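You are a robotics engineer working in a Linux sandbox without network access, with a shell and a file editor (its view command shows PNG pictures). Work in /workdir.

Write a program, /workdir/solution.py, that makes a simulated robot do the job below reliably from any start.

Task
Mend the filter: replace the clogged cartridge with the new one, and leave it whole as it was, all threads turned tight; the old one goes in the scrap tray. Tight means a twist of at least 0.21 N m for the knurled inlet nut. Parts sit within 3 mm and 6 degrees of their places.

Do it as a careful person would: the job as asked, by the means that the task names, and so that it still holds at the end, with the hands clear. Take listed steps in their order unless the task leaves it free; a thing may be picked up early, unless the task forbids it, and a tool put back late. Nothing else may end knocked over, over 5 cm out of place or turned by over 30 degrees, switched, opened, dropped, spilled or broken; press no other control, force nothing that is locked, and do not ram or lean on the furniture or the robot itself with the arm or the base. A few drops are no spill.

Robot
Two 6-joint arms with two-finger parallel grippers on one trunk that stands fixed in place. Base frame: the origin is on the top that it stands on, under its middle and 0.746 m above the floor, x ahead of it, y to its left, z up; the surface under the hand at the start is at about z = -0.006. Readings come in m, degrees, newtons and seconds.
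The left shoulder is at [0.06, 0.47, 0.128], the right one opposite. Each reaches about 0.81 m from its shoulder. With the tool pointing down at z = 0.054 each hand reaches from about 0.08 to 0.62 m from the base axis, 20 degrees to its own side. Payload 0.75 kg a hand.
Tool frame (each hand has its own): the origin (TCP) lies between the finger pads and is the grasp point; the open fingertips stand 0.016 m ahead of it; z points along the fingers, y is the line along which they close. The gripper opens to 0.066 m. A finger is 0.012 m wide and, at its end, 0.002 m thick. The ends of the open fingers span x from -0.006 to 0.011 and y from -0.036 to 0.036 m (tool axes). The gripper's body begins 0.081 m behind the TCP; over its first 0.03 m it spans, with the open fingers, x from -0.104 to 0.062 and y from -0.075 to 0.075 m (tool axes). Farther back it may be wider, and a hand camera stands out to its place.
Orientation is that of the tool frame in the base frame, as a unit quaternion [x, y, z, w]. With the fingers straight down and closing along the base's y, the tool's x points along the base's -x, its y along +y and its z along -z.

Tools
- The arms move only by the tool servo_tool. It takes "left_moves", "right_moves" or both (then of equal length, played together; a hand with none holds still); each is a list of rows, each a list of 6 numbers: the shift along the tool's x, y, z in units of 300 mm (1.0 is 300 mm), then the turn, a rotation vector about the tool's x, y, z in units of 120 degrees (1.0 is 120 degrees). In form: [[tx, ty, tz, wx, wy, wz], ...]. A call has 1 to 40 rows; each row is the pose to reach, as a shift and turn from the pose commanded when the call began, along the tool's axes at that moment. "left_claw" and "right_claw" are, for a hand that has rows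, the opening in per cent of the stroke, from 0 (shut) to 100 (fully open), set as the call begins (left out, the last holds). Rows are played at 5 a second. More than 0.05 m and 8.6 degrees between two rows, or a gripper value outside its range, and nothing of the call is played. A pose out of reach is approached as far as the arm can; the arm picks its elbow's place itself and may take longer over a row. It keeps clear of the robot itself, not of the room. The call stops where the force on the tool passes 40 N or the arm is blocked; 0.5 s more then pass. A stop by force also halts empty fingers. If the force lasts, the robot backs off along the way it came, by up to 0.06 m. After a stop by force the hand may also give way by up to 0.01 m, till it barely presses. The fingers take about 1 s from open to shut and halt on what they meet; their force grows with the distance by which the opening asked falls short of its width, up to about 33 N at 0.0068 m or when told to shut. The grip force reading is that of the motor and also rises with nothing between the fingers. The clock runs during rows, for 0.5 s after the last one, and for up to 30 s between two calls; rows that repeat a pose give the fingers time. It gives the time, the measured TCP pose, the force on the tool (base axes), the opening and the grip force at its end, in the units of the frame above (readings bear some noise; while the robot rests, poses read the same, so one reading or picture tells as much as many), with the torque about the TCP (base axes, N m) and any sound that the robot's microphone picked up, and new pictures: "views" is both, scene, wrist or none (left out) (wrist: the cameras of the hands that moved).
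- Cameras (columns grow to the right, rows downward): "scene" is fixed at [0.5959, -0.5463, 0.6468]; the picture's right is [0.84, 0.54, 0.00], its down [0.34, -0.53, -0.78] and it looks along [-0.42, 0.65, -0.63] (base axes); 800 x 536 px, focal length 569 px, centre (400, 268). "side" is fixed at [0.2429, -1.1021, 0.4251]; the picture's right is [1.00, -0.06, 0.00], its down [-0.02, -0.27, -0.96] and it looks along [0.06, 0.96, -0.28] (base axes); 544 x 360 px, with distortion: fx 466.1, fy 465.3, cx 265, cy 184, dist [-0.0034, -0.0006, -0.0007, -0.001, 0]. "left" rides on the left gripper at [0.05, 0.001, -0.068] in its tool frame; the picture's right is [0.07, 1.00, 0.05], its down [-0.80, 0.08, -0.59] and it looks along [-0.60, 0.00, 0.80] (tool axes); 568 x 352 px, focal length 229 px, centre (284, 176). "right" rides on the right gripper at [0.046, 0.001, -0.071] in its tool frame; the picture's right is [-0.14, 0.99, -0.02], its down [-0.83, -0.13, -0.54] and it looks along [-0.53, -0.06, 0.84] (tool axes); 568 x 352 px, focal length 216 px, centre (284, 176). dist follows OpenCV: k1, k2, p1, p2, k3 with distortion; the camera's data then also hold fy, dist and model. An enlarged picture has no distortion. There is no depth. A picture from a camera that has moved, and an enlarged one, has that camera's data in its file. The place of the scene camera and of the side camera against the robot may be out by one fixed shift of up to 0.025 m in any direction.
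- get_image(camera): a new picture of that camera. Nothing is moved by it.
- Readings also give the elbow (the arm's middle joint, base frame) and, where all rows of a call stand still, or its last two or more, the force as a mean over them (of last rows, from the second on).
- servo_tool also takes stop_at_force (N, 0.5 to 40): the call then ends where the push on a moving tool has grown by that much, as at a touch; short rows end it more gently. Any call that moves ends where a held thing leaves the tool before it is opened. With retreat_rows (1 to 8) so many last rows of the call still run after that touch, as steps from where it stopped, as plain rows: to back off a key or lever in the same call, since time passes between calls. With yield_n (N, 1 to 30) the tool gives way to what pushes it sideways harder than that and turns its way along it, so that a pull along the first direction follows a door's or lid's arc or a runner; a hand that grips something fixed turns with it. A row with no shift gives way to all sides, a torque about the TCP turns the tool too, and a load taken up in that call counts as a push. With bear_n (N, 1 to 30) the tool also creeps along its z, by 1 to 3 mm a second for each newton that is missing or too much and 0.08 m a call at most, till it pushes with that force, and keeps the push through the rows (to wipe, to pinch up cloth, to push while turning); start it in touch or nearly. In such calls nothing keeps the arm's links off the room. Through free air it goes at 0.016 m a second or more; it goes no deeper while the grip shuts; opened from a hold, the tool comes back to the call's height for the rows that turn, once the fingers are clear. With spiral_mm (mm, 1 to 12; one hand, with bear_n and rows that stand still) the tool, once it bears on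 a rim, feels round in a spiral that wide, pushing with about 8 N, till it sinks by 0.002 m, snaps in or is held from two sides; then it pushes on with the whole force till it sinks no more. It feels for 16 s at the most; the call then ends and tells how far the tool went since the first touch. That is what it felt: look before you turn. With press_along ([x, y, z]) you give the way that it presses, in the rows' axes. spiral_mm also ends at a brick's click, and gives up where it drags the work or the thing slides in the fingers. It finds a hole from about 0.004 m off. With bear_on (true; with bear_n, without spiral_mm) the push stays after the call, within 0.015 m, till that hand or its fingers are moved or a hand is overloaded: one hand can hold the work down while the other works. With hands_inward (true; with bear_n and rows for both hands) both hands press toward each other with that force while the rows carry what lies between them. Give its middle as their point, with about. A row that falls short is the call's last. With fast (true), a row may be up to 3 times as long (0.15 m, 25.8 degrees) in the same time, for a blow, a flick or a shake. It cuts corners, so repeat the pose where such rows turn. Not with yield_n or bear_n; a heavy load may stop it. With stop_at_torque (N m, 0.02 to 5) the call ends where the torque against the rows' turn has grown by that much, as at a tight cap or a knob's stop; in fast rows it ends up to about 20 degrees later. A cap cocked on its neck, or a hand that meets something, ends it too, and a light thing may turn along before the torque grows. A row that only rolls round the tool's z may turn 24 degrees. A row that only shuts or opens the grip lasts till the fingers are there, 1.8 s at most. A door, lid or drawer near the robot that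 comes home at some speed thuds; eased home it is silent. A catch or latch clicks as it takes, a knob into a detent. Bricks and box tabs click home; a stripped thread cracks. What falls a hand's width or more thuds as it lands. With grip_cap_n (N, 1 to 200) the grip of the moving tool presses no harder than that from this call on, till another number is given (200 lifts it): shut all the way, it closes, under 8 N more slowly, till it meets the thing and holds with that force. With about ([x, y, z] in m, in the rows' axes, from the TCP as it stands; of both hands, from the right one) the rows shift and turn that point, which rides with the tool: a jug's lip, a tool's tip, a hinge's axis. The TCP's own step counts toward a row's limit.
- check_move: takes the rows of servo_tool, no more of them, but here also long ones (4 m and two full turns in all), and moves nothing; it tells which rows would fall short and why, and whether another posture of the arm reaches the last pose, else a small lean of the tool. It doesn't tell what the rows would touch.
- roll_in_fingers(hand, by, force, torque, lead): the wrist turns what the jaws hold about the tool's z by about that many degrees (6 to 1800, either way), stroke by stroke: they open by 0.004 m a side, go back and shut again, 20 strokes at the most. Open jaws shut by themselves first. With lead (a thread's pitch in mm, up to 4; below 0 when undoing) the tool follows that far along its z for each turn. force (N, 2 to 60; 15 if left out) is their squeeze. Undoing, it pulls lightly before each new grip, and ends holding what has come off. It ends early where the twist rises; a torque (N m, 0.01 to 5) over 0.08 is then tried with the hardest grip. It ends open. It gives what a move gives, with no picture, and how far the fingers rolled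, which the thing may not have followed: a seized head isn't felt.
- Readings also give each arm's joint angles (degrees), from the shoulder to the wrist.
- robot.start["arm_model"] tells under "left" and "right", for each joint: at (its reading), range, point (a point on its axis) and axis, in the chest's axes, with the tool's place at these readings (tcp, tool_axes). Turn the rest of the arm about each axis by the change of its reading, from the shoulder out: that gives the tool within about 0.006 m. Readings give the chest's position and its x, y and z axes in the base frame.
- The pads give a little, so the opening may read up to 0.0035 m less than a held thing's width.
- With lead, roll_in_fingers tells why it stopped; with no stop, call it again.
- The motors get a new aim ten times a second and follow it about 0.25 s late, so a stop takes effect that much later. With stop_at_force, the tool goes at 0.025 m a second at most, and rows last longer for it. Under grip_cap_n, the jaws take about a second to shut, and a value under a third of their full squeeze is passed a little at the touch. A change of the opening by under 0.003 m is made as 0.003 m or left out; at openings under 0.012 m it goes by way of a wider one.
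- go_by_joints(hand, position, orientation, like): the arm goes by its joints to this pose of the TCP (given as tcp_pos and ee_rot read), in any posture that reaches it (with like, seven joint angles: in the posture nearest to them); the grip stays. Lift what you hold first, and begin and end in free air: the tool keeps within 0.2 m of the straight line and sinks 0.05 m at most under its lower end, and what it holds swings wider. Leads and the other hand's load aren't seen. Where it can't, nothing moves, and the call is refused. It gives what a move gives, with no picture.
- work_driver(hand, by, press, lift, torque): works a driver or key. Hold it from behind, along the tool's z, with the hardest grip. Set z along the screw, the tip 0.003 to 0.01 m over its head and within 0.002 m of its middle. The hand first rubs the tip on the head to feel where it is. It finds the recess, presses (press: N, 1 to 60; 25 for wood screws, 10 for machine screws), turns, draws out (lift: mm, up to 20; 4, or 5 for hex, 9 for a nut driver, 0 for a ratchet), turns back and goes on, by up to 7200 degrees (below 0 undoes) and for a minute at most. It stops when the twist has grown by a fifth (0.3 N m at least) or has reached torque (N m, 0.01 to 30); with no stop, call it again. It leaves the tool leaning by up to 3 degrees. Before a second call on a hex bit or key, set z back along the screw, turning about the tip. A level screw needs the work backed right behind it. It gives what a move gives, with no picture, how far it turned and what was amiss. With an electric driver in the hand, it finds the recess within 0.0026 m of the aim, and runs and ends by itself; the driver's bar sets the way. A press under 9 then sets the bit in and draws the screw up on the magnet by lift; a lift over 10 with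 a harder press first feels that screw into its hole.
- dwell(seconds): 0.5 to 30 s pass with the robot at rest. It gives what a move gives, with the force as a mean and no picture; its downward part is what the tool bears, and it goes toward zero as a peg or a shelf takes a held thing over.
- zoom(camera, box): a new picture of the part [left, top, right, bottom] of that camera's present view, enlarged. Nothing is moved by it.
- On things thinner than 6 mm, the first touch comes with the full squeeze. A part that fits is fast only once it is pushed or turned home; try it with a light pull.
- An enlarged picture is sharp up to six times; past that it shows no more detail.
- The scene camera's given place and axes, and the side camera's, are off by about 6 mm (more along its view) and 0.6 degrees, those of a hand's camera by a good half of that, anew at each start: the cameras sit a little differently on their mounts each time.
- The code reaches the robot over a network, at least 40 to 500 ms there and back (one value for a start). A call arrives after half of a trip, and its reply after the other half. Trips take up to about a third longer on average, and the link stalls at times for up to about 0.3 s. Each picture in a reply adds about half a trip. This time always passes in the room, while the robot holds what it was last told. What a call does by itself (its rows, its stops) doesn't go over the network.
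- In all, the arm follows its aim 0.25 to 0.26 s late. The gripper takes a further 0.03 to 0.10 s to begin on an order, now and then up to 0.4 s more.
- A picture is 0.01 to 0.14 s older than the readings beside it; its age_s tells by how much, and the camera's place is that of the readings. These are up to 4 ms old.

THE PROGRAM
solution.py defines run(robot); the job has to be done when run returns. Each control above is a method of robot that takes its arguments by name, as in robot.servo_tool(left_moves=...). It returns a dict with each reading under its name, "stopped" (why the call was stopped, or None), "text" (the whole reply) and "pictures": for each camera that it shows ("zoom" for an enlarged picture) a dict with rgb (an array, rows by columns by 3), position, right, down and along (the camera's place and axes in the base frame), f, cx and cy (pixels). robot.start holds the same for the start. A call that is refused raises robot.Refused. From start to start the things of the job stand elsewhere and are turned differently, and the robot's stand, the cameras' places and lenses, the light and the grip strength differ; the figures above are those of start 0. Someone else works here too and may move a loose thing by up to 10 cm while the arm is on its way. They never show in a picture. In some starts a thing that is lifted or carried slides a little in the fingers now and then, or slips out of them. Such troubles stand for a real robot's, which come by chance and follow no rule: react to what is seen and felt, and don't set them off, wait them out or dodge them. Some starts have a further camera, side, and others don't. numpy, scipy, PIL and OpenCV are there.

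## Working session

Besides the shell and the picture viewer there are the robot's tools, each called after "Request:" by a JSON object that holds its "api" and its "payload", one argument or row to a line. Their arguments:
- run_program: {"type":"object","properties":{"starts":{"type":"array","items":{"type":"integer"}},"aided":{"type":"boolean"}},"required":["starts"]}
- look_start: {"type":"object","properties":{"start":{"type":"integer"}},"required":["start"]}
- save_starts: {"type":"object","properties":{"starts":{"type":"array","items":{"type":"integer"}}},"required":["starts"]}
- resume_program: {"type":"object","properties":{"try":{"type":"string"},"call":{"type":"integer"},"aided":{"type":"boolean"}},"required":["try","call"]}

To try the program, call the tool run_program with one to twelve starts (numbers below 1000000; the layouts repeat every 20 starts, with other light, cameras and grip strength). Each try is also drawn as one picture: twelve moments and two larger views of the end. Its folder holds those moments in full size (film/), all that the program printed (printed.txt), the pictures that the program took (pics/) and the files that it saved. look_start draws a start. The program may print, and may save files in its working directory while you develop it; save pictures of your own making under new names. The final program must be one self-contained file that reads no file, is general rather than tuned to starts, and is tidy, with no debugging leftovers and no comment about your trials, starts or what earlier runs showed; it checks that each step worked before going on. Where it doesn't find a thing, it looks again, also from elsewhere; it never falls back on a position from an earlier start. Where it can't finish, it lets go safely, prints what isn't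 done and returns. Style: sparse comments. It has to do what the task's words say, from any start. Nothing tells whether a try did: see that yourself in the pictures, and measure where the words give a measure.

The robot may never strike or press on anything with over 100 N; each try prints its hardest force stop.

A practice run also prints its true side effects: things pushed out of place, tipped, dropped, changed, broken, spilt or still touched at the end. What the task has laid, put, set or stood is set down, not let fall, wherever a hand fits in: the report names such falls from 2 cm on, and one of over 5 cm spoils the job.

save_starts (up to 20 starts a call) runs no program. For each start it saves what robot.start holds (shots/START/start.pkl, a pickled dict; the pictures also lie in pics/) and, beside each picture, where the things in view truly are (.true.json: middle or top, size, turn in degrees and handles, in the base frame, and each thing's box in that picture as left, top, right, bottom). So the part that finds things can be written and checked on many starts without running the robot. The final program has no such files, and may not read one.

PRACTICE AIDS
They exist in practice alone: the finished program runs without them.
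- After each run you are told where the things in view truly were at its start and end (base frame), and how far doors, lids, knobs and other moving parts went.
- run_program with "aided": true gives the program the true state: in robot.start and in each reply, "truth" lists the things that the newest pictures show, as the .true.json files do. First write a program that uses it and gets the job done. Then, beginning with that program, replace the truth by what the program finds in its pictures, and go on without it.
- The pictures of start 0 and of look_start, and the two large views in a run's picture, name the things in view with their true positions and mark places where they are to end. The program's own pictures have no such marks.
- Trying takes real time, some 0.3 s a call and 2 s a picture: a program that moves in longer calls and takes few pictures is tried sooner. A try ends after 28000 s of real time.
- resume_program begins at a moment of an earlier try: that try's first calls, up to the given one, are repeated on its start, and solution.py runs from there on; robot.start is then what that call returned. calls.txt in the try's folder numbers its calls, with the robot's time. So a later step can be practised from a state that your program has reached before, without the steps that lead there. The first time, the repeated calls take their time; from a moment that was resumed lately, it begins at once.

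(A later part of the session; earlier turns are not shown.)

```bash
        red = view.sample(cv2.GaussianBlur(view.redness(), (0, 0), 1), grid)
        red = (red > np.median(view.redness()) + 0.5) & (gap(grid, self.foot) > 0.075)
        outlines, _ = cv2.findContours(np.uint8(red), cv2.RETR_EXTERNAL, cv2.CHAIN_APPROX_SIMPLE)
        for outline in sorted(outlines, key=cv2.contourArea, reverse=True)[:3]:
            middle, sides, _ = cv2.minAreaRect(outline)
            ratio = (np.sort(sides) + 1) * STEP / TRAY
            if ratio.min() > 0.88 and ratio.max() < 1.4 and cv2.contourArea(outline) > 0.65 * np.prod(sides):
                return TABLE[0, 0] + np.r_[middle, 0] * STEP + (self.table + 3.5 * MM) * UP
        return None

    def search_tray(self):
        for view in self.views():
            self.tray = self.tray_in(view)
            if self.tray is not None:
                return
        raise Failure("the scrap tray is nowhere to be seen")

    # ---- calibration

    def solve(self, arm, sightings, mark, touch=None):
        """Fit the arm's errors, a mark's place and the parts' size to sightings of the mark."""
        def misfit(x):
            arm.errors = x[:12]
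            rows = [x / np.r_[DOUBT, [0.05 if arm is self.main else 3 * MM] * 3, 0.03]]
            for view, seen in sightings:
                arm.place_view(view)
                miss = (mark + x[12:15] - view.pos) @ view.axes - seen * (1 + x[15])
                off = np.r_[across(seen) @ miss / (0.25 * MM), miss @ seen / (seen @ seen) / 0.01]
                rows.append(off / (1 + off @ off / 9) ** 0.25)
            if touch:
                tcp, axes = arm.pose(touch[0] + x[:6])
                rows.append([(tcp[2] + TIP * axes[2, 2] - mark[2] - x[14] - touch[1]) / (0.4 * MM)])
            return np.concatenate(rows)

        x = least_squares(misfit, np.r_[arm.errors, np.zeros(4)], x_scale=0.01, max_nfev=40).x
        misfit(x)
        arm.note(arm.reply)
        return mark + x[12:15], 1 + x[15]

    def calibrate(self, arm, kind, mark):
        """Learn an arm's errors by looking at a standing part from all round."""
        shape, sightings = self.shapes[kind], []
        base = (self.point_at(arm, mark, 0, 0, 0, 0.06) or [0])[-1]
        for lean, *rest in SIGHTS:
            pose = self.point_at(arm, mark, lean + base, *rest)
            if not pose or clearance(pose[0][None], pose[1][None], hand_points(STROKE), np.array(TRUNK)).min() < 0.02:
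                continue
            self.travel(arm, *pose[:2], STROKE, height=0 if sightings else 0.24)
            doubt = 0.06 if len(sightings) < 2 else 0.02
            view = arm.camera.zoom(mark - 0.02 * UP, doubt + 0.025)
            fit = view.locate(shape, mark, doubt, UP, across(UP))
            if fit.score > 0.35:
                sightings.append((view, (fit.top - view.pos) @ view.axes))
                mark, _ = self.solve(arm, sightings, mark)
            elif not sightings and rest[-1] < 0.1:
                break
        if len(sightings) < 5:
            arm.errors = np.zeros(12)
            arm.note(arm.reply)
            raise Retry(f"the {arm.side} camera did not make out the {kind}")
        arm.calibrated = True
        return mark, [view for view, _ in sightings]

    def measure_filter(self, arm, mark):
        """The filter's size and place in the arm's own terms, by sight and one touch."""
        mark, views = self.calibrate(arm, "filter", mark)
        top = mark - self.shapes["nut"].height * UP
        sightings = [(v, (v.fit(self.shapes["shell"], top).top - v.pos) @ v.axes) for v in views]
        top, size = self.solve(arm, sightings, top)
        nut = shapes(self.scale * size)["nut"]
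        fits = [best_of(v.refine(nut, top + (nut.height + slack) * UP, UP, (), STAGES[1:])
                        for slack in (0, 1.5 * MM, 3 * MM)) for v in views]
        offset = crossing(np.array([v.pos for v in views]), np.array([fit.top for fit in fits])) - top
        axes = self.point_at(arm, top + offset, 0, 0, 0, TIP)[1]
        contact = top + offset + TIP * UP
        arm.line(contact + 0.022 * UP, axes, claw=0.014)
        arm.settle(contact + 7 * MM * UP, axes, MM)
        if arm.feel(contact - 7 * MM * UP, axes, 4, MM) and abs(arm.tcp[2] - contact[2]) < 6 * MM:
            top, size = self.solve(arm, sightings, top, (arm.read, offset[2] - 0.3 * MM))
        arm.line(arm.tcp + 0.02 * UP)
        self.scale *= size
        self.shapes = shapes(self.scale)
        self.foot = top + offset * FLAT - SHELL_TOP * self.scale * UP
        self.table = self.foot[2]
        for part in self.stack:
            part.top = self.seat(part)
        self.nut.top = top + offset

    def find_filter(self):
        for view in self.views():
            for close, fit in self.candidates(view, self.shapes["filter"], NUT_TOP):
                if fit.score > 0.38:
                    ray = fit.top - close.pos
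                    mark = close.pos + ray * (self.table + NUT_TOP - close.pos[2]) / ray[2]
                    self.main = min(self.arms, key=lambda arm: gap(mark, arm.shoulder))
                    try:
                        self.park(self.other(self.main))
                        return self.measure_filter(self.main, mark)
                    except Retry as trouble:
                        print(trouble)
                        break
        raise Failure("the filter is nowhere to be seen")

    def survey(self):
        """Line the fixed cameras up on the filter, and see where the table is bare."""
        self.park(self.main)
        for camera in self.fixed:
            close = camera.zoom(self.level(0.09), 0.11)
            fit = close.locate(self.shapes["filter"], self.nut.top, 0.06)
            if fit.score > 0.35:
                sideways = across(fit.top - close.pos)
                camera.shift = sideways @ (self.nut.top - fit.top) @ sideways
        near = gap(TABLE, self.foot) < 0.22
        for view in self.views():
            self.bare = np.maximum(self.bare, view.plain_reach(TABLE + self.table * UP, STEP))
            if (self.bare[near] > 0.05).mean() > 0.12:
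                break
        self.search(self.new)
        self.search_tray()

    def free_spot(self, part, arms):
        """Where a part's top can stand on bare table, in reach of these arms."""
        distance = gap(TABLE, self.foot)
        cost = excess(-self.bare, -0.06, 0.015) + excess(-distance, -0.14, 0.01) + (distance / 0.2) ** 2
        cost += excess(-gap(TABLE, 0), -0.16, 0.015) + excess(-gap(TABLE, self.tray), -0.13, 0.012)
        for arm in arms:
            span = gap(TABLE, arm.shoulder)
            cost += excess(span, 0.53, 0.03) + excess(span, REACH - 0.03, 5 * MM) + excess(-span, -0.3, 0.02) + 3 * span
        for other in self.parts:
            if other is not part and other not in self.stack:
                cost += excess(-gap(TABLE, other.top), -0.12 if self.shell in (part, other) else -0.1, 0.012)
        return TABLE.reshape(-1, 3)[cost.argmin()] + (self.table + self.shapes[part.kind].height) * UP

    # ---- handling

    def raised(self, part, top):
        """Where a part's top is once lifted clear of what it stands on."""
        if gap(top, self.foot) < 0.01:
            return self.level(STUD_TOP) + (self.shapes[part.kind].height + 0.014) * UP
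        return top + 0.02 * UP

    def plan_grip(self, arm, part, goal):
        """The tool's pose for gripping a part such that it can also be brought to the goal."""
        shape, opening, plans = self.shapes[part.kind], self.opening(part), []
        standing = abs(part.axis[2]) > 0.8
        if standing:
            upward = part.axis * np.sign(part.axis[2])
            tcp = part.top - GRIP_DEPTH[part.kind] * upward + (part.axis[2] < 0) * shape.height * upward
            level = rot(turn_onto(UP, upward)) @ YAWS @ DOWN
        else:
            widest = shape.solids[shape.solids[:, 0].argmax()]
            tcp = part.top - widest[1:].mean() * part.axis + 6 * MM * UP
            heading = np.arctan2(part.axis[1], part.axis[0])
            level = rot(np.outer([heading, heading + np.pi], UP)) @ DOWN
        if part.axis[2] < 0.8:
            leans = [-40, -30, -20, 0, 20, 30, 40]
        else:
            leans = [0] if part is self.nut and gap(tcp, arm.shoulder) < 0.57 else [0, -8, 8, -16, 16, -25, 25]
        for lean in np.array(leans) * DEG:
            axes = level @ rot([0, lean, 0])
            lifted = tcp + np.maximum(self.raised(part, part.top) - part.top, 0.04) * UP
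            cost = self.awkwardness(arm, np.tile(tcp, (len(axes), 1)), axes, opening, part) + arm.strain(lifted, axes)
            if part.axis[2] > 0.8:
                there = YAWS @ DOWN @ rot([0, lean, 0])
                low, high = (top - GRIP_DEPTH[part.kind] * UP for top in (goal, self.raised(part, goal)))
                cost += (self.awkwardness(arm, np.tile(low, (len(there), 1)), there, opening, part)
                         + arm.strain(high, there)).min() + 6 * abs(lean)
            else:
                cost += 10 * axes[:, :, 2] @ part.axis
            plans.append((cost.min(), axes[cost.argmin()]))
        return tcp, min(plans, key=lambda plan: plan[0])[1]

    def sight(self, arm, part):
        """Measure a part that the hand is over; tells whether it is there."""
        shape = self.shapes[part.kind]
        view = arm.camera.zoom(part.top - shape.height / 2 * part.axis, shape.radius + 0.03)
        fit = view.locate(shape, part.top, 0.02, part.axis, across(part.axis))
        if part.kind == "cartridge" and not part.colour:
            part.colour = view.cartridge_colour(shape, fit.top, fit.axis)
        if not self.is_part(part, view, fit, 0.42):
            return False
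        if angle(fit.axis, UP) < 8 * DEG:
            fit = view.fit(shape, fit.top)
        ray = fit.top - view.pos
        higher = fit.top[2] - part.top[2]
        part.top, part.axis = fit.top - (abs(higher) < 4 * MM) * 0.5 * higher * ray / ray[2], fit.axis
        part.lost = False
        return True

    def check_grip(self, arm):
        """See how the held part sits in the fingers, where it may have slid or swung."""
        part = arm.held
        shape, hinge = self.shapes[part.kind], arm.axes[:, 1]
        top, axis = arm.tcp + arm.axes @ part.grip[0], arm.axes @ part.grip[1]
        view = arm.camera.zoom(top - 0.01 * axis, shape.radius + 0.018)
        fit = view.fit(shape, top, axis, [hinge])
        slides = square(0.016, 2 * MM).reshape(-1, 3)[:, [0, 2, 1]] @ arm.axes.T
        guesses = []
        for swing in rot(np.arange(-60, 61, 10)[:, None] * DEG * hinge):
            tops = arm.tcp + swing @ (top - arm.tcp) + slides
            points, tangents = shape.outline(view.pos - tops.mean(0), swing @ axis, 40)
            scores = view.match(tops[:, None] + points, tangents, MM)
            guesses.append(Fit(scores.max(), tops[scores.argmax()], swing @ axis))
        moved = view.fit(shape, *best_of(guesses)[1:], [hinge])
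        if moved.score > fit.score + 0.03:
            fit = moved
        if fit.score > 0.3:
            if angle(fit.axis, axis) < 2.5 * DEG:
                fit = view.fit(shape, fit.top, axis)
            part.grip = (fit.top - arm.tcp) @ arm.axes, fit.axis @ arm.axes
        return arm.tcp + arm.axes @ part.grip[0]

    def close_on(self, arm, part):
        arm.claw(0)
        if abs(arm.width + 1.5 * MM - 2 * self.shapes[part.kind].radius) > 6 * MM:
            arm.claw(self.opening(part))
            arm.line(arm.tcp + 0.04 * UP)
            raise Retry(f"the fingers missed the {part}")

    def pick(self, arm, part, tcp, axes):
        arm.settle(tcp + (GRIP_DEPTH[part.kind] + TIP + 2 * MM) * UP, axes, 0.8 * MM)
        for _ in range(2):
            if not arm.feel(tcp, axes, 8, 4 * MM):
                break
        else:
            arm.line(arm.tcp + 3 * MM * UP, free=False)
        if part is self.nut and part in self.stack:
            self.unscrew(arm)
        else:
            self.close_on(arm, part)
        top = (part.top - arm.tcp) @ arm.axes
        arm.held, part.grip = part, (top * [1, 0, 1], unit(part.axis @ arm.axes * [1, 0, 1]))
        if part in self.stack:
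            self.stack.remove(part)
        self.lift(arm, self.raised(part, part.top)[2])

    def lift(self, arm, height):
        """Raise the held part's top straight up to a height."""
        top = arm.tcp + arm.axes @ arm.held.grip[0]
        for _ in range(5):
            arm.feel(arm.tcp + (height - top[2]) * UP, None, 20, 5 * MM)
            top = self.check_grip(arm)
            if top[2] > height - 8 * MM:
                return
        self.release(arm)
        raise Retry("a part would not come up")

    def release(self, arm):
        part, arm.held = arm.held, None
        part.top, part.axis = arm.tcp + arm.axes @ part.grip[0], UP
        arm.claw(self.opening(part))
        clear = max(part.top[2], self.level(STUD_TOP)[2] - 0.015 if gap(part.top, self.foot) < 0.03 else 0)
        arm.line(arm.tcp * FLAT + (clear + 0.04) * UP)

    def plan_hold(self, arm, goal):
        """The tool's axes for holding its part at the goal, as upright as the table allows."""
        part = arm.held
        top, axis = part.grip
        for slant in np.arange(0, 181, 10) * DEG:
            upward = rot(unit(turn_onto(axis, -UP)) * slant) @ axis
            axes = YAWS @ DOWN @ rot(turn_onto(upward, -UP))
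            sunk = self.shapes[part.kind].height - self.hang(part, axes[0] @ axis)
            cost = (self.awkwardness(arm, goal - sunk * UP - axes @ top, axes, self.opening(part), part)
                    + arm.strain(self.raised(part, goal) - axes @ top, axes))
            if cost.min() < 8 or angle(upward, -UP) < 30 * DEG:
                return axes[cost.argmin()]

    def hang(self, part, axis):
        """How far a part's lowest point lies under the middle of its top."""
        shape = self.shapes[part.kind]
        return max(shape.height * axis[2], 0) + shape.radius * gap(axis, 0)

    def set_down(self, arm, goal, over=0.02):
        """Stand the held part on the table or in the tray, with its top at the goal."""
        part = arm.held
        floor = goal - self.shapes[part.kind].height * UP
        for _ in range(3):
            axes, before = self.plan_hold(arm, goal), part.grip
            tcp = floor + self.hang(part, axes @ part.grip[1]) * UP - axes @ part.grip[0]
            self.travel(arm, tcp + over * UP, axes)
            self.check_grip(arm)
            if angle(before[1], part.grip[1]) < 5 * DEG:
                break
        tcp = floor + self.hang(part, axes @ part.grip[1]) * UP - axes @ part.grip[0]
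        arm.line(arm.tcp - 4 * MM * UP, axes)
        for _ in range(3):
            if not arm.feel(tcp - 8 * MM * UP, axes, 5, 2 * MM) or arm.tcp[2] < tcp[2] + 4 * MM:
                return self.release(arm)
        if arm.tcp[2] < tcp[2] + 9 * MM:
            return self.release(arm)
        self.bare[gap(TABLE, goal) < 0.07] = 0
        arm.line(arm.tcp + 0.02 * UP)
        raise Retry(f"something is in the way of the {part}")

    def bin(self, arm):
        """Look at the tray from beside it, then set the held part down in it."""
        out = unit((self.tray - arm.shoulder) * FLAT)
        for side in (1, -1):
            axes = rot((np.arctan2(out[1], out[0]) + side * np.pi / 2) * UP) @ DOWN
            tcp = self.tray - 0.11 * out + 0.015 * axes[:, 0] + 0.19 * UP
            self.travel(arm, tcp, axes)
            tray = self.tray_in(arm.camera.look())
            if tray is not None:
                self.tray = tray
                break
        else:
            self.set_down(arm, self.free_spot(arm.held, self.arms))
            self.search_tray()
            return
        if gap(self.tray, arm.shoulder) < REACH + 0.01:
            self.set_down(arm, self.tray + self.shapes["cartridge"].height * UP, over=0.035)

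    def thread_on(self, arm):
        """Lower the held part over the stud onto its seat."""
        part = arm.held
        seat, height = self.seat(part), self.shapes[part.kind].height
        stud = self.level(STUD_TOP)
        if part is self.nut:
            seat = seat + THREAD * UP
        for attempt, nudge in enumerate(np.array([(0, 0), (0, 0), (1.5, 0), (-1.5, 0), (0, 1.5), (0, -1.5)]) * MM):
            for _ in range(3):
                axes, before = self.plan_hold(arm, seat), part.grip
                self.travel(arm, self.raised(part, seat) - axes @ part.grip[0], axes)
                self.check_grip(arm)
                if norm(before[0] - part.grip[0]) < 3 * MM and angle(before[1], part.grip[1]) < 4 * DEG:
                    break
            skew = angle(part.grip[1], -UP)
            if skew > 28 * DEG or (part is self.nut and (skew > 6 * DEG or gap(part.grip[0], 0) > 3 * MM)):
                raise Retry(f"the {part} sits askew in the fingers")
            axes = rot(turn_onto(axes @ part.grip[1], UP)) @ axes
            offset = axes @ (np.r_[nudge, 0] - part.grip[0])
            arm.settle(stud + (height + 2 * MM) * UP + offset, axes)
            for _ in range(4):
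                start = arm.tcp[2]
                met = arm.feel(seat - 5 * MM * UP + offset, axes, 5, 2 * MM)
                if not met or arm.tcp[2] < (seat + offset)[2] + 1.5 * MM or start - arm.tcp[2] < 0.5 * MM:
                    break
            if self.check_grip(arm)[2] < seat[2] + 3 * MM:
                self.stack.append(part)
                return self.screw_on(arm) if part is self.nut else self.release(arm)
            print(f"the {part} caught on its way down")
            self.lift(arm, self.raised(part, seat)[2])
        raise Retry(f"the {part} would not go on")

    # ---- the thread

    def stroke_range(self, arm):
        """The half turn of the wrist over the nut that keeps clearest of everything."""
        rolls = np.arange(-150, 151, 15) * DEG
        tcps, axes = arm.pose(np.c_[np.tile(arm.q[:5], (len(rolls), 1)), rolls])
        cost = self.awkwardness(arm, tcps, axes, self.opening(self.nut), self.nut)
        first = np.convolve(cost, np.ones(13), "valid").argmin()
        return rolls[first], rolls[first + 12]

    def regrip(self, arm, roll):
        nut = self.nut
        if arm.width < self.opening(nut) - 4 * MM:
            arm.claw(self.opening(nut))
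        arm.roll(roll - arm.q[5])
        tcp = nut.top - GRIP_DEPTH["nut"] * UP
        for _ in range(4):
            if gap(arm.tcp, tcp) < MM and abs(arm.tcp[2] - tcp[2]) < 1.5 * MM:
                break
            arm.line(tcp, rot(turn_onto(arm.axes[:, 2], -UP)) @ arm.axes)
        self.close_on(arm, nut)

    def unscrew(self, arm):
        """Undo the nut by half turns until a light pull lifts it."""
        low, high = self.stroke_range(arm)
        free = self.seat(self.nut)[2] + THREAD
        self.twist = 0.0
        for stroke in range(24):
            self.regrip(arm, high)
            if stroke == 0:
                arm.roll(-15 * DEG, step=3 * DEG)
            arm.roll(low - arm.q[5], PITCH / 2, 15 * DEG)
            self.nut.top = self.foot * FLAT + min(self.nut.top[2] + PITCH / 2, free + MM) * UP
            if self.nut.top[2] > free - PITCH / 2:
                start = arm.tcp
                arm.line(start + 7 * MM * UP, step=3 * MM, free=False)
                if arm.tcp[2] - start[2] > 4 * MM and arm.width > 0.024:
                    self.nut.top = self.nut.top + arm.tcp - start
                    return
                arm.line(start, free=False)
        arm.claw(self.opening(self.nut))
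        arm.line(arm.tcp + 0.04 * UP)
        raise Retry("the nut does not come off")

    def screw_on(self, arm):
        """Run the nut down by half turns, the last ones slowly, and tighten it."""
        nut, arm.held = self.nut, None
        low, high = self.stroke_range(arm)
        seat = self.seat(nut)
        nut.top, nut.axis = seat + (THREAD + 0.5 * MM) * UP, UP
        for stroke in range(24):
            if stroke:
                self.regrip(arm, low)
            start, left = arm.q[5], nut.top[2] - seat[2]
            turn = max(high - start, 0)
            met = arm.roll(turn, -PITCH * turn / (2 * np.pi), (15 if left > 2.2 * MM else 3) * DEG, stop_at_torque=0.15)
            nut.top = seat + max(left - PITCH * (arm.q[5] - start) / (2 * np.pi), 0) * UP
            if met:
                self.twist = self.tighten(arm)
                if self.twist > ENOUGH:
                    break
        arm.claw(self.opening(nut))
        arm.line(arm.tcp + 0.045 * UP)

    def tighten(self, arm):
        """Turn on in small steps to the twist wanted; gives the highest twist read."""
        twists = []
        for _ in range(10):
            arm.roll(1.5 * DEG)
            twists.append(arm.reading("ft_torque")[2])
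            if twists[-1] > TIGHT:
                break
        return max(twists)

    # ---- the order of work

    def move(self, part, where):
        """Bring a part "aside", to the "tray" or onto the "filter", and see that it got there."""
        for _ in range(12):
            try:
                if self.step(part, where):
                    return
            except Retry as trouble:
                print(trouble)
        raise Failure(f"the {part} could not be put {where if where == 'aside' else 'on the ' + where}")

    def step(self, part, where):
        """One carry toward the goal, by way of the table where one arm can't do it; tells if it is done."""
        for arm in self.arms:
            if arm.held:
                self.set_down(arm, self.free_spot(part, [arm]))
        if part.lost:
            self.recover(part)
        last = self.main
        if where == "tray" and gap(self.tray, last.shoulder) > REACH - 0.01:
            last = self.other(last)
        arm = self.main if part in self.stack else last
        if part not in self.stack and gap(part.top, arm.shoulder) > max(REACH, gap(part.top, self.other(arm).shoulder)):
            arm = self.other(arm)
        self.park(self.other(arm))
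        if not arm.calibrated:
            mark = self.stack[-1] if self.stack else part
            self.calibrate(arm, mark.kind, mark.top)
        if arm is not last or where == "aside":
            goal = self.free_spot(part, {arm, last})
        else:
            goal = self.seat(part) if where == "filter" else self.tray + self.shapes[part.kind].height * UP

        for _ in range(3):
            tcp, axes = self.plan_grip(arm, part, goal)
            over = max(tcp[2] + GRIP_DEPTH[part.kind] + 0.042, self.level(STUD_TOP)[2] + 0.026 if part in self.stack else 0)
            self.travel(arm, tcp * FLAT + over * UP, axes, self.opening(part), height=0.17 * arm.parked)
            top, axis = part.top, part.axis
            if not self.sight(arm, part) and part not in self.stack:
                part.lost = True
                raise Retry(f"the {part} is not where it was")
            if part in self.stack:
                part.top, part.axis = top, axis
            if norm(part.top - top) < 8 * MM and angle(part.axis, axis) < 5 * DEG:
                break
        self.pick(arm, part, tcp + part.top - top, axes)

        if arm is not last or where == "aside":
            self.set_down(arm, goal)
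        elif where == "tray":
            self.bin(arm)
        else:
            self.thread_on(arm)
        return not arm.held and self.confirm(arm, part, where)

    def confirm(self, arm, part, where):
        if not self.sight(arm, part) and part not in self.stack:
            part.lost = True
            return False
        if where == "filter":
            return (part in self.stack and abs(part.top[2] - self.seat(part)[2]) < 3 * MM
                    and (part is not self.nut or self.twist > ENOUGH))
        return gap(part.top, self.tray) < 0.03 if where == "tray" else part not in self.stack

    def recover(self, part):
        """Find a part that slipped or was moved: it may have fallen back onto the filter."""
        arm = next((arm for arm in self.arms if not arm.parked), self.main)
        arm.claw(STROKE)
        self.robot.dwell(seconds=2)
        if gap(arm.tcp, self.foot) < 0.04:
            part.top, part.axis = self.seat(part) + (part is self.nut) * THREAD * UP, UP
            arm.line(arm.tcp * FLAT + max(self.level(STUD_TOP)[2] + 0.026, part.top[2] + 0.04) * UP)
            if self.sight(arm, part) and gap(part.top, self.foot) < 5 * MM:
                self.stack.append(part)
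                return
        part.lost = True
        self.search(part, arm)

    def finish(self, *tasks):
        self.todo = [task for task in self.todo if task not in tasks]

    def mend(self):
        self.find_filter()
        self.survey()
        self.move(self.nut, "aside")
        self.move(self.shell, "aside")
        self.todo.pop(0)
        sound = []
        while self.inspect_top() != "clogged":
            sound.append(self.stack[-1])
            self.move(sound[-1], "aside")
        self.move(self.stack[-1], "tray")
        self.todo.pop(0)
        self.move(self.new, "filter")
        self.todo.pop(0)
        for part in sound[::-1] + [self.shell]:
            self.move(part, "filter")
        self.todo.pop(0)
        self.move(self.nut, "filter")
        self.todo.pop(0)

    def inspect_top(self):
        """The kind of the uppermost cartridge on the filter."""
        if not self.stack:
            raise Failure("none of the cartridges looks clogged")
        part, arm = self.stack[-1], self.main
        for roll in (0, 60, -60):
            self.travel(arm, *self.point_at(arm, self.level(STUD_TOP), 0, 0, roll, 0.028)[:2], STROKE)
            part.colour = None
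            if self.sight(arm, part):
                part.top, part.axis = self.seat(part), UP
                return part.colour
        raise Failure("the cartridges cannot be made out")

    def withdraw(self):
        for arm in self.arms:
            try:
                if arm.held:
                    self.lift(arm, self.raised(arm.held, arm.tcp)[2])
                    self.set_down(arm, self.free_spot(arm.held, [arm]))
                if not arm.parked:
                    arm.claw(STROKE)
                    self.park(arm)
            except (Retry, self.robot.Refused) as trouble:
                print(trouble)


def run(robot):
    job = Job(robot)
    try:
        job.mend()
    except (Failure, Retry, robot.Refused) as trouble:
        print(f"Stopped: {trouble}. Not done: {', '.join(job.todo)}.")
    else:
        print(f"The filter is mended; the nut took {job.twist:.2f} N m.")
    job.withdraw()
E
cat > src/z_debug.py <<'E'


# ======== dev only
import pickle, traceback, time
np.set_printoptions(precision=1, suppress=True, linewidth=220)
_D = dict(views=[], calls=[], n=0, truth={}, clock=0, depth=0)
def _p(*a): print(f"[{_D['n']:3d} {_D['clock']:5.0f}]" + ' ' * _D['depth'], *a)
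class _Robot:
    def __init__(s, r): s.r = r; s.start = r.start; s.Refused = r.Refused
    def __getattr__(s, k):
        def f(**a):
            r = getattr(s.r, k)(**a); _D['n'] += 1; _D['clock'] = r.get('clock', _D['clock'])
            if r.get('pictures'): _D['truth'] = {t['name']: t for t in r.get('truth', [])}
            if k == 'servo_tool':
                sd = 'left' if 'left_moves' in a else 'right'
                _D['calls'].append((_D['n'], sd, {x: y for x, y in a.items()}, {x: y for x, y in r.items() if x not in ('pictures', 'truth')}))
                ex = [l[:110] for l in r['text'].split('\n') if not l.startswith(('left', 'right', 'clock', 'chest')) and 'as much as was asked' not in l]
                if ex: _p('  !', ex)
            return r
        return f
def _wrap(cls, name, post=None, pre=None):
    o = getattr(cls, name)
    def f(s, *a, **k):
        if pre: pre(s, *a, **k)
        _D['depth'] += 1
        try: r = o(s, *a, **k)
        finally: _D['depth'] -= 1
        if post: post(s, r, *a, **k)
        return r
    setattr(cls, name, f)
def _tr(part):
    for n, t in _D['truth'].items():
        if str(part) in n and 'centre' in t:
            return np.array([*t['centre'][:2], t['foot_top_z'][1]]), t['tilt']
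    return None, None
def _dev(s, v, pic):
    v.rec = dict(n=_D['n'], cam=s.name, pic={k: x for k, x in pic.items() if k != 'rgb'}, png=cv2.imencode('.png', np.asarray(pic['rgb']))[1], pos=v.pos, axes=v.axes, truth=_D['truth'], fits=[], scale=_D['job'].scale,
                 tool=(s.arm.tcp, s.arm.axes) if s.arm else None, held=str(s.arm.held) if s.arm else None, joints=getattr(v, 'joints', None), mount=getattr(v, 'mount', None))
    _D['views'].append(v.rec)
_wrap(Camera, 'develop', _dev)
def _fit(v, r, shape, *a, **k): v.rec['fits'].append((shape.solids, shape.rings, tuple(r), v.pos, v.axes)); _D['fit'] = r
_wrap(View, 'fit', _fit)
def _loc(v, r, shape, near, *a, **k): _fit(v, r, shape); _p(f'locate {v.camera.name} r{shape.radius*1e3:.0f} score {r.score:.2f}', r.top * 1e3, 'd', (r.top - near) * 1e3, 'tilt', r.axis[:2] / DEG)
_wrap(View, 'locate', _loc)
def _col(v, r, shape, top, axis):
    c = np.nanmedian(v.colours(top, .7 * shape.radius, axis), 0); _p(f'colour {r} rg {c[0]-c[1]:.2f} rb {c[0]-c[2]:.2f} lum {c[1]-np.percentile(v.log[::4, ::4, 1], 80):.2f}')
_wrap(View, 'cartridge_colour', _col)
def _sight(j, r, arm, part, *a, **k):
    t, tilt = _tr(part); _p('sight', part, r, part.top * 1e3, '' if t is None else f'TRUE err {(part.top - t) * 1e3} tilt {tilt}')
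_wrap(Job, 'sight', _sight)
def _grip(j, r, arm):
    p = arm.held; t, tilt = _tr(p); _p('grip', p, f"{_D['fit'].score:.2f}", p.grip[0] * 1e3, p.grip[1][:2] / DEG, 'w', arm.width, 'top-foot', (r - j.foot) * 1e3, '' if t is None else f'TRUE err {(r - t) * 1e3} tilt {tilt}')
_wrap(Job, 'check_grip', _grip)
_wrap(Arm, 'feel', lambda a, r, tcp, *x, **k: _p('feel', r, 'left', (a.tcp - tcp) * 1e3, 'F', a.reading('contact_force')))
_wrap(Arm, 'settle', lambda a, r, tcp, axes, *x, **k: _p('settle', (a.tcp - tcp) * 1e3, 'rot', rotvec(a.axes @ axes.T) / DEG, 'calls', _D['n'] - _D['n0']), lambda a, *x, **k: _D.update(n0=_D['n']))
_wrap(Arm, 'roll', lambda a, r, turn, *x, **k: a.width < .04 and _p(f'roll {turn/DEG:.0f}', r, (a.tcp - _D['job'].foot) * 1e3, f'q {a.q[5]/DEG:.1f} F', a.reading('contact_force'), 'Tz', a.reading('ft_torque')[2], 'w', a.width, a.reading('grip_force')))
_wrap(Job, 'solve', lambda j, r, arm, s, *a: len(s) > 7 and _p('solve', len(s), r[0] * 1e3, f'k {r[1]:.4f}', arm.errors[:6] / DEG, arm.errors[6:9] * 1e3, 'res', np.array([norm(np.cross(unit(x), (r[0] - v.pos) @ v.axes)) for v, x in s]) * 1e3))
_wrap(Job, 'measure_filter', lambda j, r, *a: _p('FILTER foot', j.foot * 1e3, f'k {j.scale:.4f} nut slack {(j.nut.top[2]-j.seat(j.nut)[2])*1e3:.1f}', [(n, t['centre'], t['foot_top_z']) for n, t in _D['truth'].items() if 'nut' in n or 'shell' in n]))
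_wrap(Job, 'tray_in', lambda j, r, v: _p('tray_in', v.camera.name, None if r is None else r * 1e3, _D['truth'].get('scrap tray', {}).get('centre')))
_wrap(Job, 'free_spot', lambda j, r, *a: _p('spot', r * 1e3, 'bare', j.bare.ravel()[gap(TABLE, r).argmin()].round(3)))
_wrap(Job, 'plan_grip', lambda j, r, arm, *a: _p('plan', arm.side, r[0] * 1e3, 'q', arm.joints(*r) / DEG, f'lean {angle(r[1][:, 2], -UP)/DEG:.0f}'))
_wrap(Job, 'survey', lambda j, r: (_p('shifts', [c.shift * 1e3 for c in j.fixed]), _D.update(bare=j.bare.copy())))
for _n in ('step', 'search', 'recover', 'calibrate', 'unscrew', 'screw_on', 'thread_on', 'set_down', 'bin'):
    _wrap(Job, _n, None, lambda j, *a, _n=_n, **k: _p(_n.upper(), *[x.side if isinstance(x, Arm) else x * 1e3 if isinstance(x, np.ndarray) else str(x) for x in a]))
_wrap(Job, '__init__', lambda j, *a: _D.update(job=j))
_run = run
def run(robot):
    t0 = time.process_time()
    try: _run(_Robot(robot))
    except Exception: print(traceback.format_exc())
    _p('cpu', round(time.process_time() - t0), 'pictures', len(_D['views']))
    pickle.dump({k: _D.get(k) for k in ('views', 'calls', 'bare')}, open('dbg.pkl', 'wb'))
E
cat > build.sh <<'E'
cd /workdir; cat src/a_vision.py src/b_arm.py src/c_job.py > clean.py
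if [ "$1" = clean ]; then cp clean.py solution.py; else cat clean.py src/z_debug.py $1 > solution.py; fi; python3 -c "import solution"
E
sh build.sh; cat > dev/k1.py <<'E'
exec(open('dev/h.py').read());exec(open('clean.py').read())
class R: pass
for s in range(40):
    r=R();r.start=start(s);j=Job(r);T=things(s)
    if s==0:
        for a in j.arms: print(a.q/DEG,a.reading('joint angles'),a.tcp,a.reading('tcp_pos'),a.links)
    j.foot=np.array([*T['filter shell']['centre'][:2],-.005])
    print(s,T.get('scrap tray',{}).get('centre'),[j.tray_in(View(r.start['pictures'][c])) for c in('scene','side')])
E
python3 dev/k1.py
```

```text
[-50.5252 -68.0656  53.5732  -0.0792 105.299  -50.3163] [50.5, 10.7, 0.0, 64.8, 0.1, 105.3, 50.4] [0.3153 0.1596 0.287 ] [0.3153, 0.1596, 0.287] [0.3059 0.3    0.1998]
[ 61.3214 -52.107   29.2517   0.0168 113.7791  61.0989] [61.3, 26.7, 0.0, 40.5, 0.1, 113.8, 61.0] [ 0.2812 -0.0655  0.2862] [0.2812, -0.0655, 0.2862] [0.3059 0.2999 0.1997]
0 [0.4, -0.15, 0.004] [array([ 0.3877, -0.1315, -0.0015]), array([ 0.4   , -0.126 , -0.0015])]
1 [0.272, -0.014, 0.005] [array([ 0.2876, -0.0234, -0.0015]), array([ 0.2888, -0.0138, -0.0015])]
2 [0.285, -0.142, 0.003] [array([ 0.3035, -0.1656, -0.0015]), array([ 0.29  , -0.136 , -0.0015])]
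3 [0.144, 0.191, 0.004] [array([ 0.165 ,  0.2254, -0.0015]), array([ 0.1518,  0.2048, -0.0015])]
4 [0.216, -0.042, 0.003] [array([ 0.2148, -0.0335, -0.0015]), array([ 0.2145, -0.0289, -0.0015])]
5 None [array([ 0.2717, -0.0288, -0.0015]), array([ 0.2619, -0.0158, -0.0015])]
6 [0.204, -0.135, 0.002] [array([ 0.2012, -0.1416, -0.0015]), array([ 0.2074, -0.1417, -0.0015])]
7 [0.358, -0.105, 0.006] [array([ 0.3359, -0.1051, -0.0015]), array([ 0.35  , -0.118 , -0.0015])]
8 [0.359, -0.21, 0.006] [array([ 0.3722, -0.2191, -0.0015]), array([ 0.374 , -0.214 , -0.0015])]
9 [0.307, -0.149, 0.001] [array([ 0.3314, -0.1541, -0.0015]), None]
10 [0.35, -0.14, 0.004] [array([ 0.3484, -0.1706, -0.0015]), None]
11 [0.255, -0.107, 0.001] [array([ 0.2505, -0.0981, -0.0015]), array([ 0.2573, -0.0911, -0.0015])]
12 [0.317, -0.288, 0.003] [array([ 0.302 , -0.284 , -0.0015]), array([ 0.3135, -0.2812, -0.0015])]
13 [0.383, -0.106, 0.005] [array([ 0.3968, -0.0915, -0.0015]), array([ 0.3918, -0.0991, -0.0015])]
14 [0.228, -0.233, 0.009] [array([ 0.2301, -0.2198, -0.0015]), array([ 0.2318, -0.2414, -0.0015])]
15 [0.327, -0.22, 0.009] [array([ 0.3332, -0.2286, -0.0015]), array([ 0.332 , -0.188 , -0.0015])]
16 [0.134, -0.119, 0.01] [array([ 0.1462, -0.121 , -0.0015]), array([ 0.1385, -0.1126, -0.0015])]
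17 [0.239, -0.058, 0.011] [None, array([ 0.242 , -0.0631, -0.0015])]
18 [0.264, -0.116, 0.01] [array([ 0.266 , -0.092 , -0.0015]), array([ 0.2724, -0.0892, -0.0015])]
19 [0.205, -0.195, 0.005] [array([ 0.2252, -0.2124, -0.0015]), array([ 0.2156, -0.1832, -0.0015])]
20 [0.4, -0.15, 0.004] [array([ 0.4004, -0.1259, -0.0015]), array([ 0.4399, -0.1804, -0.0015])]
21 [0.272, -0.014, 0.005] [array([ 0.2896, -0.0374, -0.0015]), array([ 0.2834, -0.0028, -0.0015])]
22 [0.285, -0.142, 0.003] [array([ 0.2921, -0.1355, -0.0015]), array([ 0.29  , -0.134 , -0.0015])]
23 [0.144, 0.191, 0.004] [array([ 0.1222,  0.1967, -0.0015]), array([ 0.1315,  0.2087, -0.0015])]
24 [0.216, -0.042, 0.003] [array([ 0.2084, -0.0872, -0.0015]), array([ 0.2231, -0.0585, -0.0015])]
25 None [array([ 0.2612, -0.0583, -0.0015]), array([ 0.2579, -0.0194, -0.0015])]
26 [0.204, -0.135, 0.002] [array([ 0.2176, -0.1208, -0.0015]), array([ 0.2009, -0.1434, -0.0015])]
27 [0.358, -0.105, 0.006] [array([ 0.369 , -0.0972, -0.0015]), array([ 0.3702, -0.1162, -0.0015])]
28 [0.359, -0.21, 0.006] [array([ 0.358 , -0.214 , -0.0015]), None]
29 [0.307, -0.149, 0.001] [array([ 0.3143, -0.158 , -0.0015]), array([ 0.3113, -0.1583, -0.0015])]
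30 [0.35, -0.14, 0.004] [array([ 0.3317, -0.1194, -0.0015]), None]
31 [0.255, -0.107, 0.001] [array([ 0.2717, -0.1113, -0.0015]), array([ 0.2563, -0.0993, -0.0015])]
32 [0.317, -0.288, 0.003] [array([ 0.3202, -0.2889, -0.0015]), array([ 0.31  , -0.292 , -0.0015])]
33 [0.383, -0.106, 0.005] [array([ 0.3712, -0.1007, -0.0015]), array([ 0.3836, -0.0926, -0.0015])]
34 [0.228, -0.233, 0.009] [array([ 0.2154, -0.2338, -0.0015]), array([ 0.2278, -0.2226, -0.0015])]
35 [0.327, -0.22, 0.009] [array([ 0.322 , -0.198 , -0.0015]), array([ 0.335 , -0.219 , -0.0015])]
36 [0.134, -0.119, 0.01] [array([ 0.1518, -0.1093, -0.0015]), array([ 0.145 , -0.1367, -0.0015])]
37 [0.239, -0.058, 0.011] [array([ 0.2437, -0.0601, -0.0015]), array([ 0.2587, -0.0693, -0.0015])]
38 [0.264, -0.116, 0.01] [array([ 0.2656, -0.1241, -0.0015]), array([ 0.261 , -0.1182, -0.0015])]
39 [0.205, -0.195, 0.005] [array([ 0.2318, -0.2046, -0.0015]), array([ 0.2144, -0.2008, -0.0015])]
```

Request:
{"api": "run_program", "payload": {
  "starts": [0],
  "aided": true
}}

```text
start 0: the program ran to its end; ended at 697 s after 396 calls; force stops 0; side effects: none; picture: runs/014_start0/film.png
truly, at the start (base frame, m): new cartridge middle [0.271, 0.016, 0.005], turned 84.0 degrees; filter shell middle [0.294, 0.15, 0.073], turned -82.0 degrees; knurled inlet nut middle [0.294, 0.15, 0.126], turned 91.0 degrees; scrap top [0.4, -0.15, -0.003], turned -86.0 degrees; leaflet middle [0.517, 0.198, 0.135], turned -71.0 degrees; scrap tray middle [0.4, -0.15, 0.004], turned -86.0 degrees
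truly, at the end (base frame, m): filter shell middle [0.294, 0.151, 0.073], turned -93.0 degrees; knurled inlet nut middle [0.294, 0.15, 0.125], turned -47.0 degrees; clogged cartridge middle [0.401, -0.148, 0.009], turned -142.0 degrees; scrap top [0.4, -0.15, -0.003], turned -86.0 degrees; scrap tray middle [0.4, -0.15, 0.004], turned -86.0 degrees; leaflet middle [0.613, 0.24, 0.135], turned -66.0 degrees
4]  settle [-0.1  0.5  1.9] rot [ 0.1 -0.   0. ] calls 4
[334   566]  feel False left [-0.4 -0.7  0.9] F [0.8, -0.9, 3.3]
[336   569]  feel False left [ 0.2 -0.3  2.9] F [0.1, -0.5, -5.1]
[337   569]  grip nut 0.47 [ 0.5 -0.  -6.5] [3.9 0. ] w 0.029 top-foot [-137.5   34.9   45.2] TRUE err [ 2.1  0.2 -1.1] tilt 1
[337   569]  THREAD_ON left
[339   574]   grip nut 0.65 [ 0.4  0.1 -7.1] [0.1 0. ] w 0.029 top-foot [ -1.8  -0.9 164.8] TRUE err [ 3.7  0.5 -2.5] tilt 4
[343   579]   settle [-0.3 -0.2  1.6] rot [ 0.2 -0.   0. ] calls 4
[344   581]   feel True left [ 0.4 -0.3  4.8] F [-0.9, 1.2, 2.9]
[345   581]   grip nut 0.65 [ 0.4  0.3 -7.2] [0.1 0. ] w 0.029 top-foot [  0.5  -0.2 149.6] TRUE err [ 4.   2.2 -0.7] tilt 0
[345   581]   SCREW_ON left
[346   583]    roll 93 False [ -0.4  -0.7 142.3] q 89.6 F [-4.1, 3.2, -3.1] Tz 0.04 w 0.029 33.4
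[350   592]    roll 180 False [ -0.   -0.5 141.5] q 89.9 F [-2.0, 1.4, -0.6] Tz 0.03 w 0.029 33.0
[354   601]    roll 180 False [  0.3  -0.1 140.9] q 89.5 F [-1.5, 0.7, -0.8] Tz 0.08 w 0.029 32.8
[358   609]    roll 180 False [ -0.4  -0.8 140.5] q 89.4 F [-1.0, 1.6, -0.1] Tz 0.03 w 0.029 32.7
[362   618]    roll 180 False [ -0.1  -0.3 139.7] q 89.6 F [0.2, -0.5, 2.8] Tz 0.03 w 0.029 33.8
[366   626]    roll 180 False [  0.2  -0.  139.2] q 89.4 F [0.5, -0.4, 0.3] Tz 0.05 w 0.029 32.6
[370   634]    roll 180 False [ -0.1  -0.5 138.4] q 89.5 F [-2.4, 2.5, -0.2] Tz 0.03 w 0.029 33.4
[374   642]    roll 180 False [ -0.3  -0.6 137.8] q 89.3 F [-1.5, 2.6, 1.6] Tz 0.01 w 0.029 33.0
[378   651]    roll 180 False [  0.2  -0.  137.2] q 89.6 F [-0.9, 0.6, -0.1] Tz 0.02 w 0.029 33.6
[383   669]    roll 180 False [ -0.2  -0.5 136.6] q 89.7 F [-1.5, 1.4, 0.0] Tz 0.02 w 0.029 33.1
[388   685]       ! ['stopped in row 6 (left hand): the torque grew by the amount asked; the commanded pose is now the measured one']
[388   685]    roll 179 True [ -0.    0.1 136. ] q 40.9 F [-0.4, 0.7, -0.8] Tz -0.22 w 0.029 33.1
[389   686]    roll 2 False [ -0.    0.1 136. ] q 40.9 F [-0.7, 0.2, 0.6] Tz 0.02 w 0.029 32.9
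[390   686]    roll 2 False [ -0.    0.1 136. ] q 40.9 F [0.0, 0.2, 0.4] Tz 0.23 w 0.029 32.7
[391   687]    roll 2 False [ -0.    0.1 136. ] q 41.1 F [-1.5, 0.3, -0.8] Tz 0.39 w 0.029 32.7
[394   690]   locate left r15 score 0.64 [297.6 151.9 137.1] d [ 0.1 -0.5 -1.2] tilt [-0.1  0.8]
[394   690]  sight nut True [297.5 152.2 137.7] TRUE err [ 3.5  2.2 -0.3] tilt 0
The filter is mended; the nut took 0.39 N m.
[396   697] cpu 39 pictures 110
```

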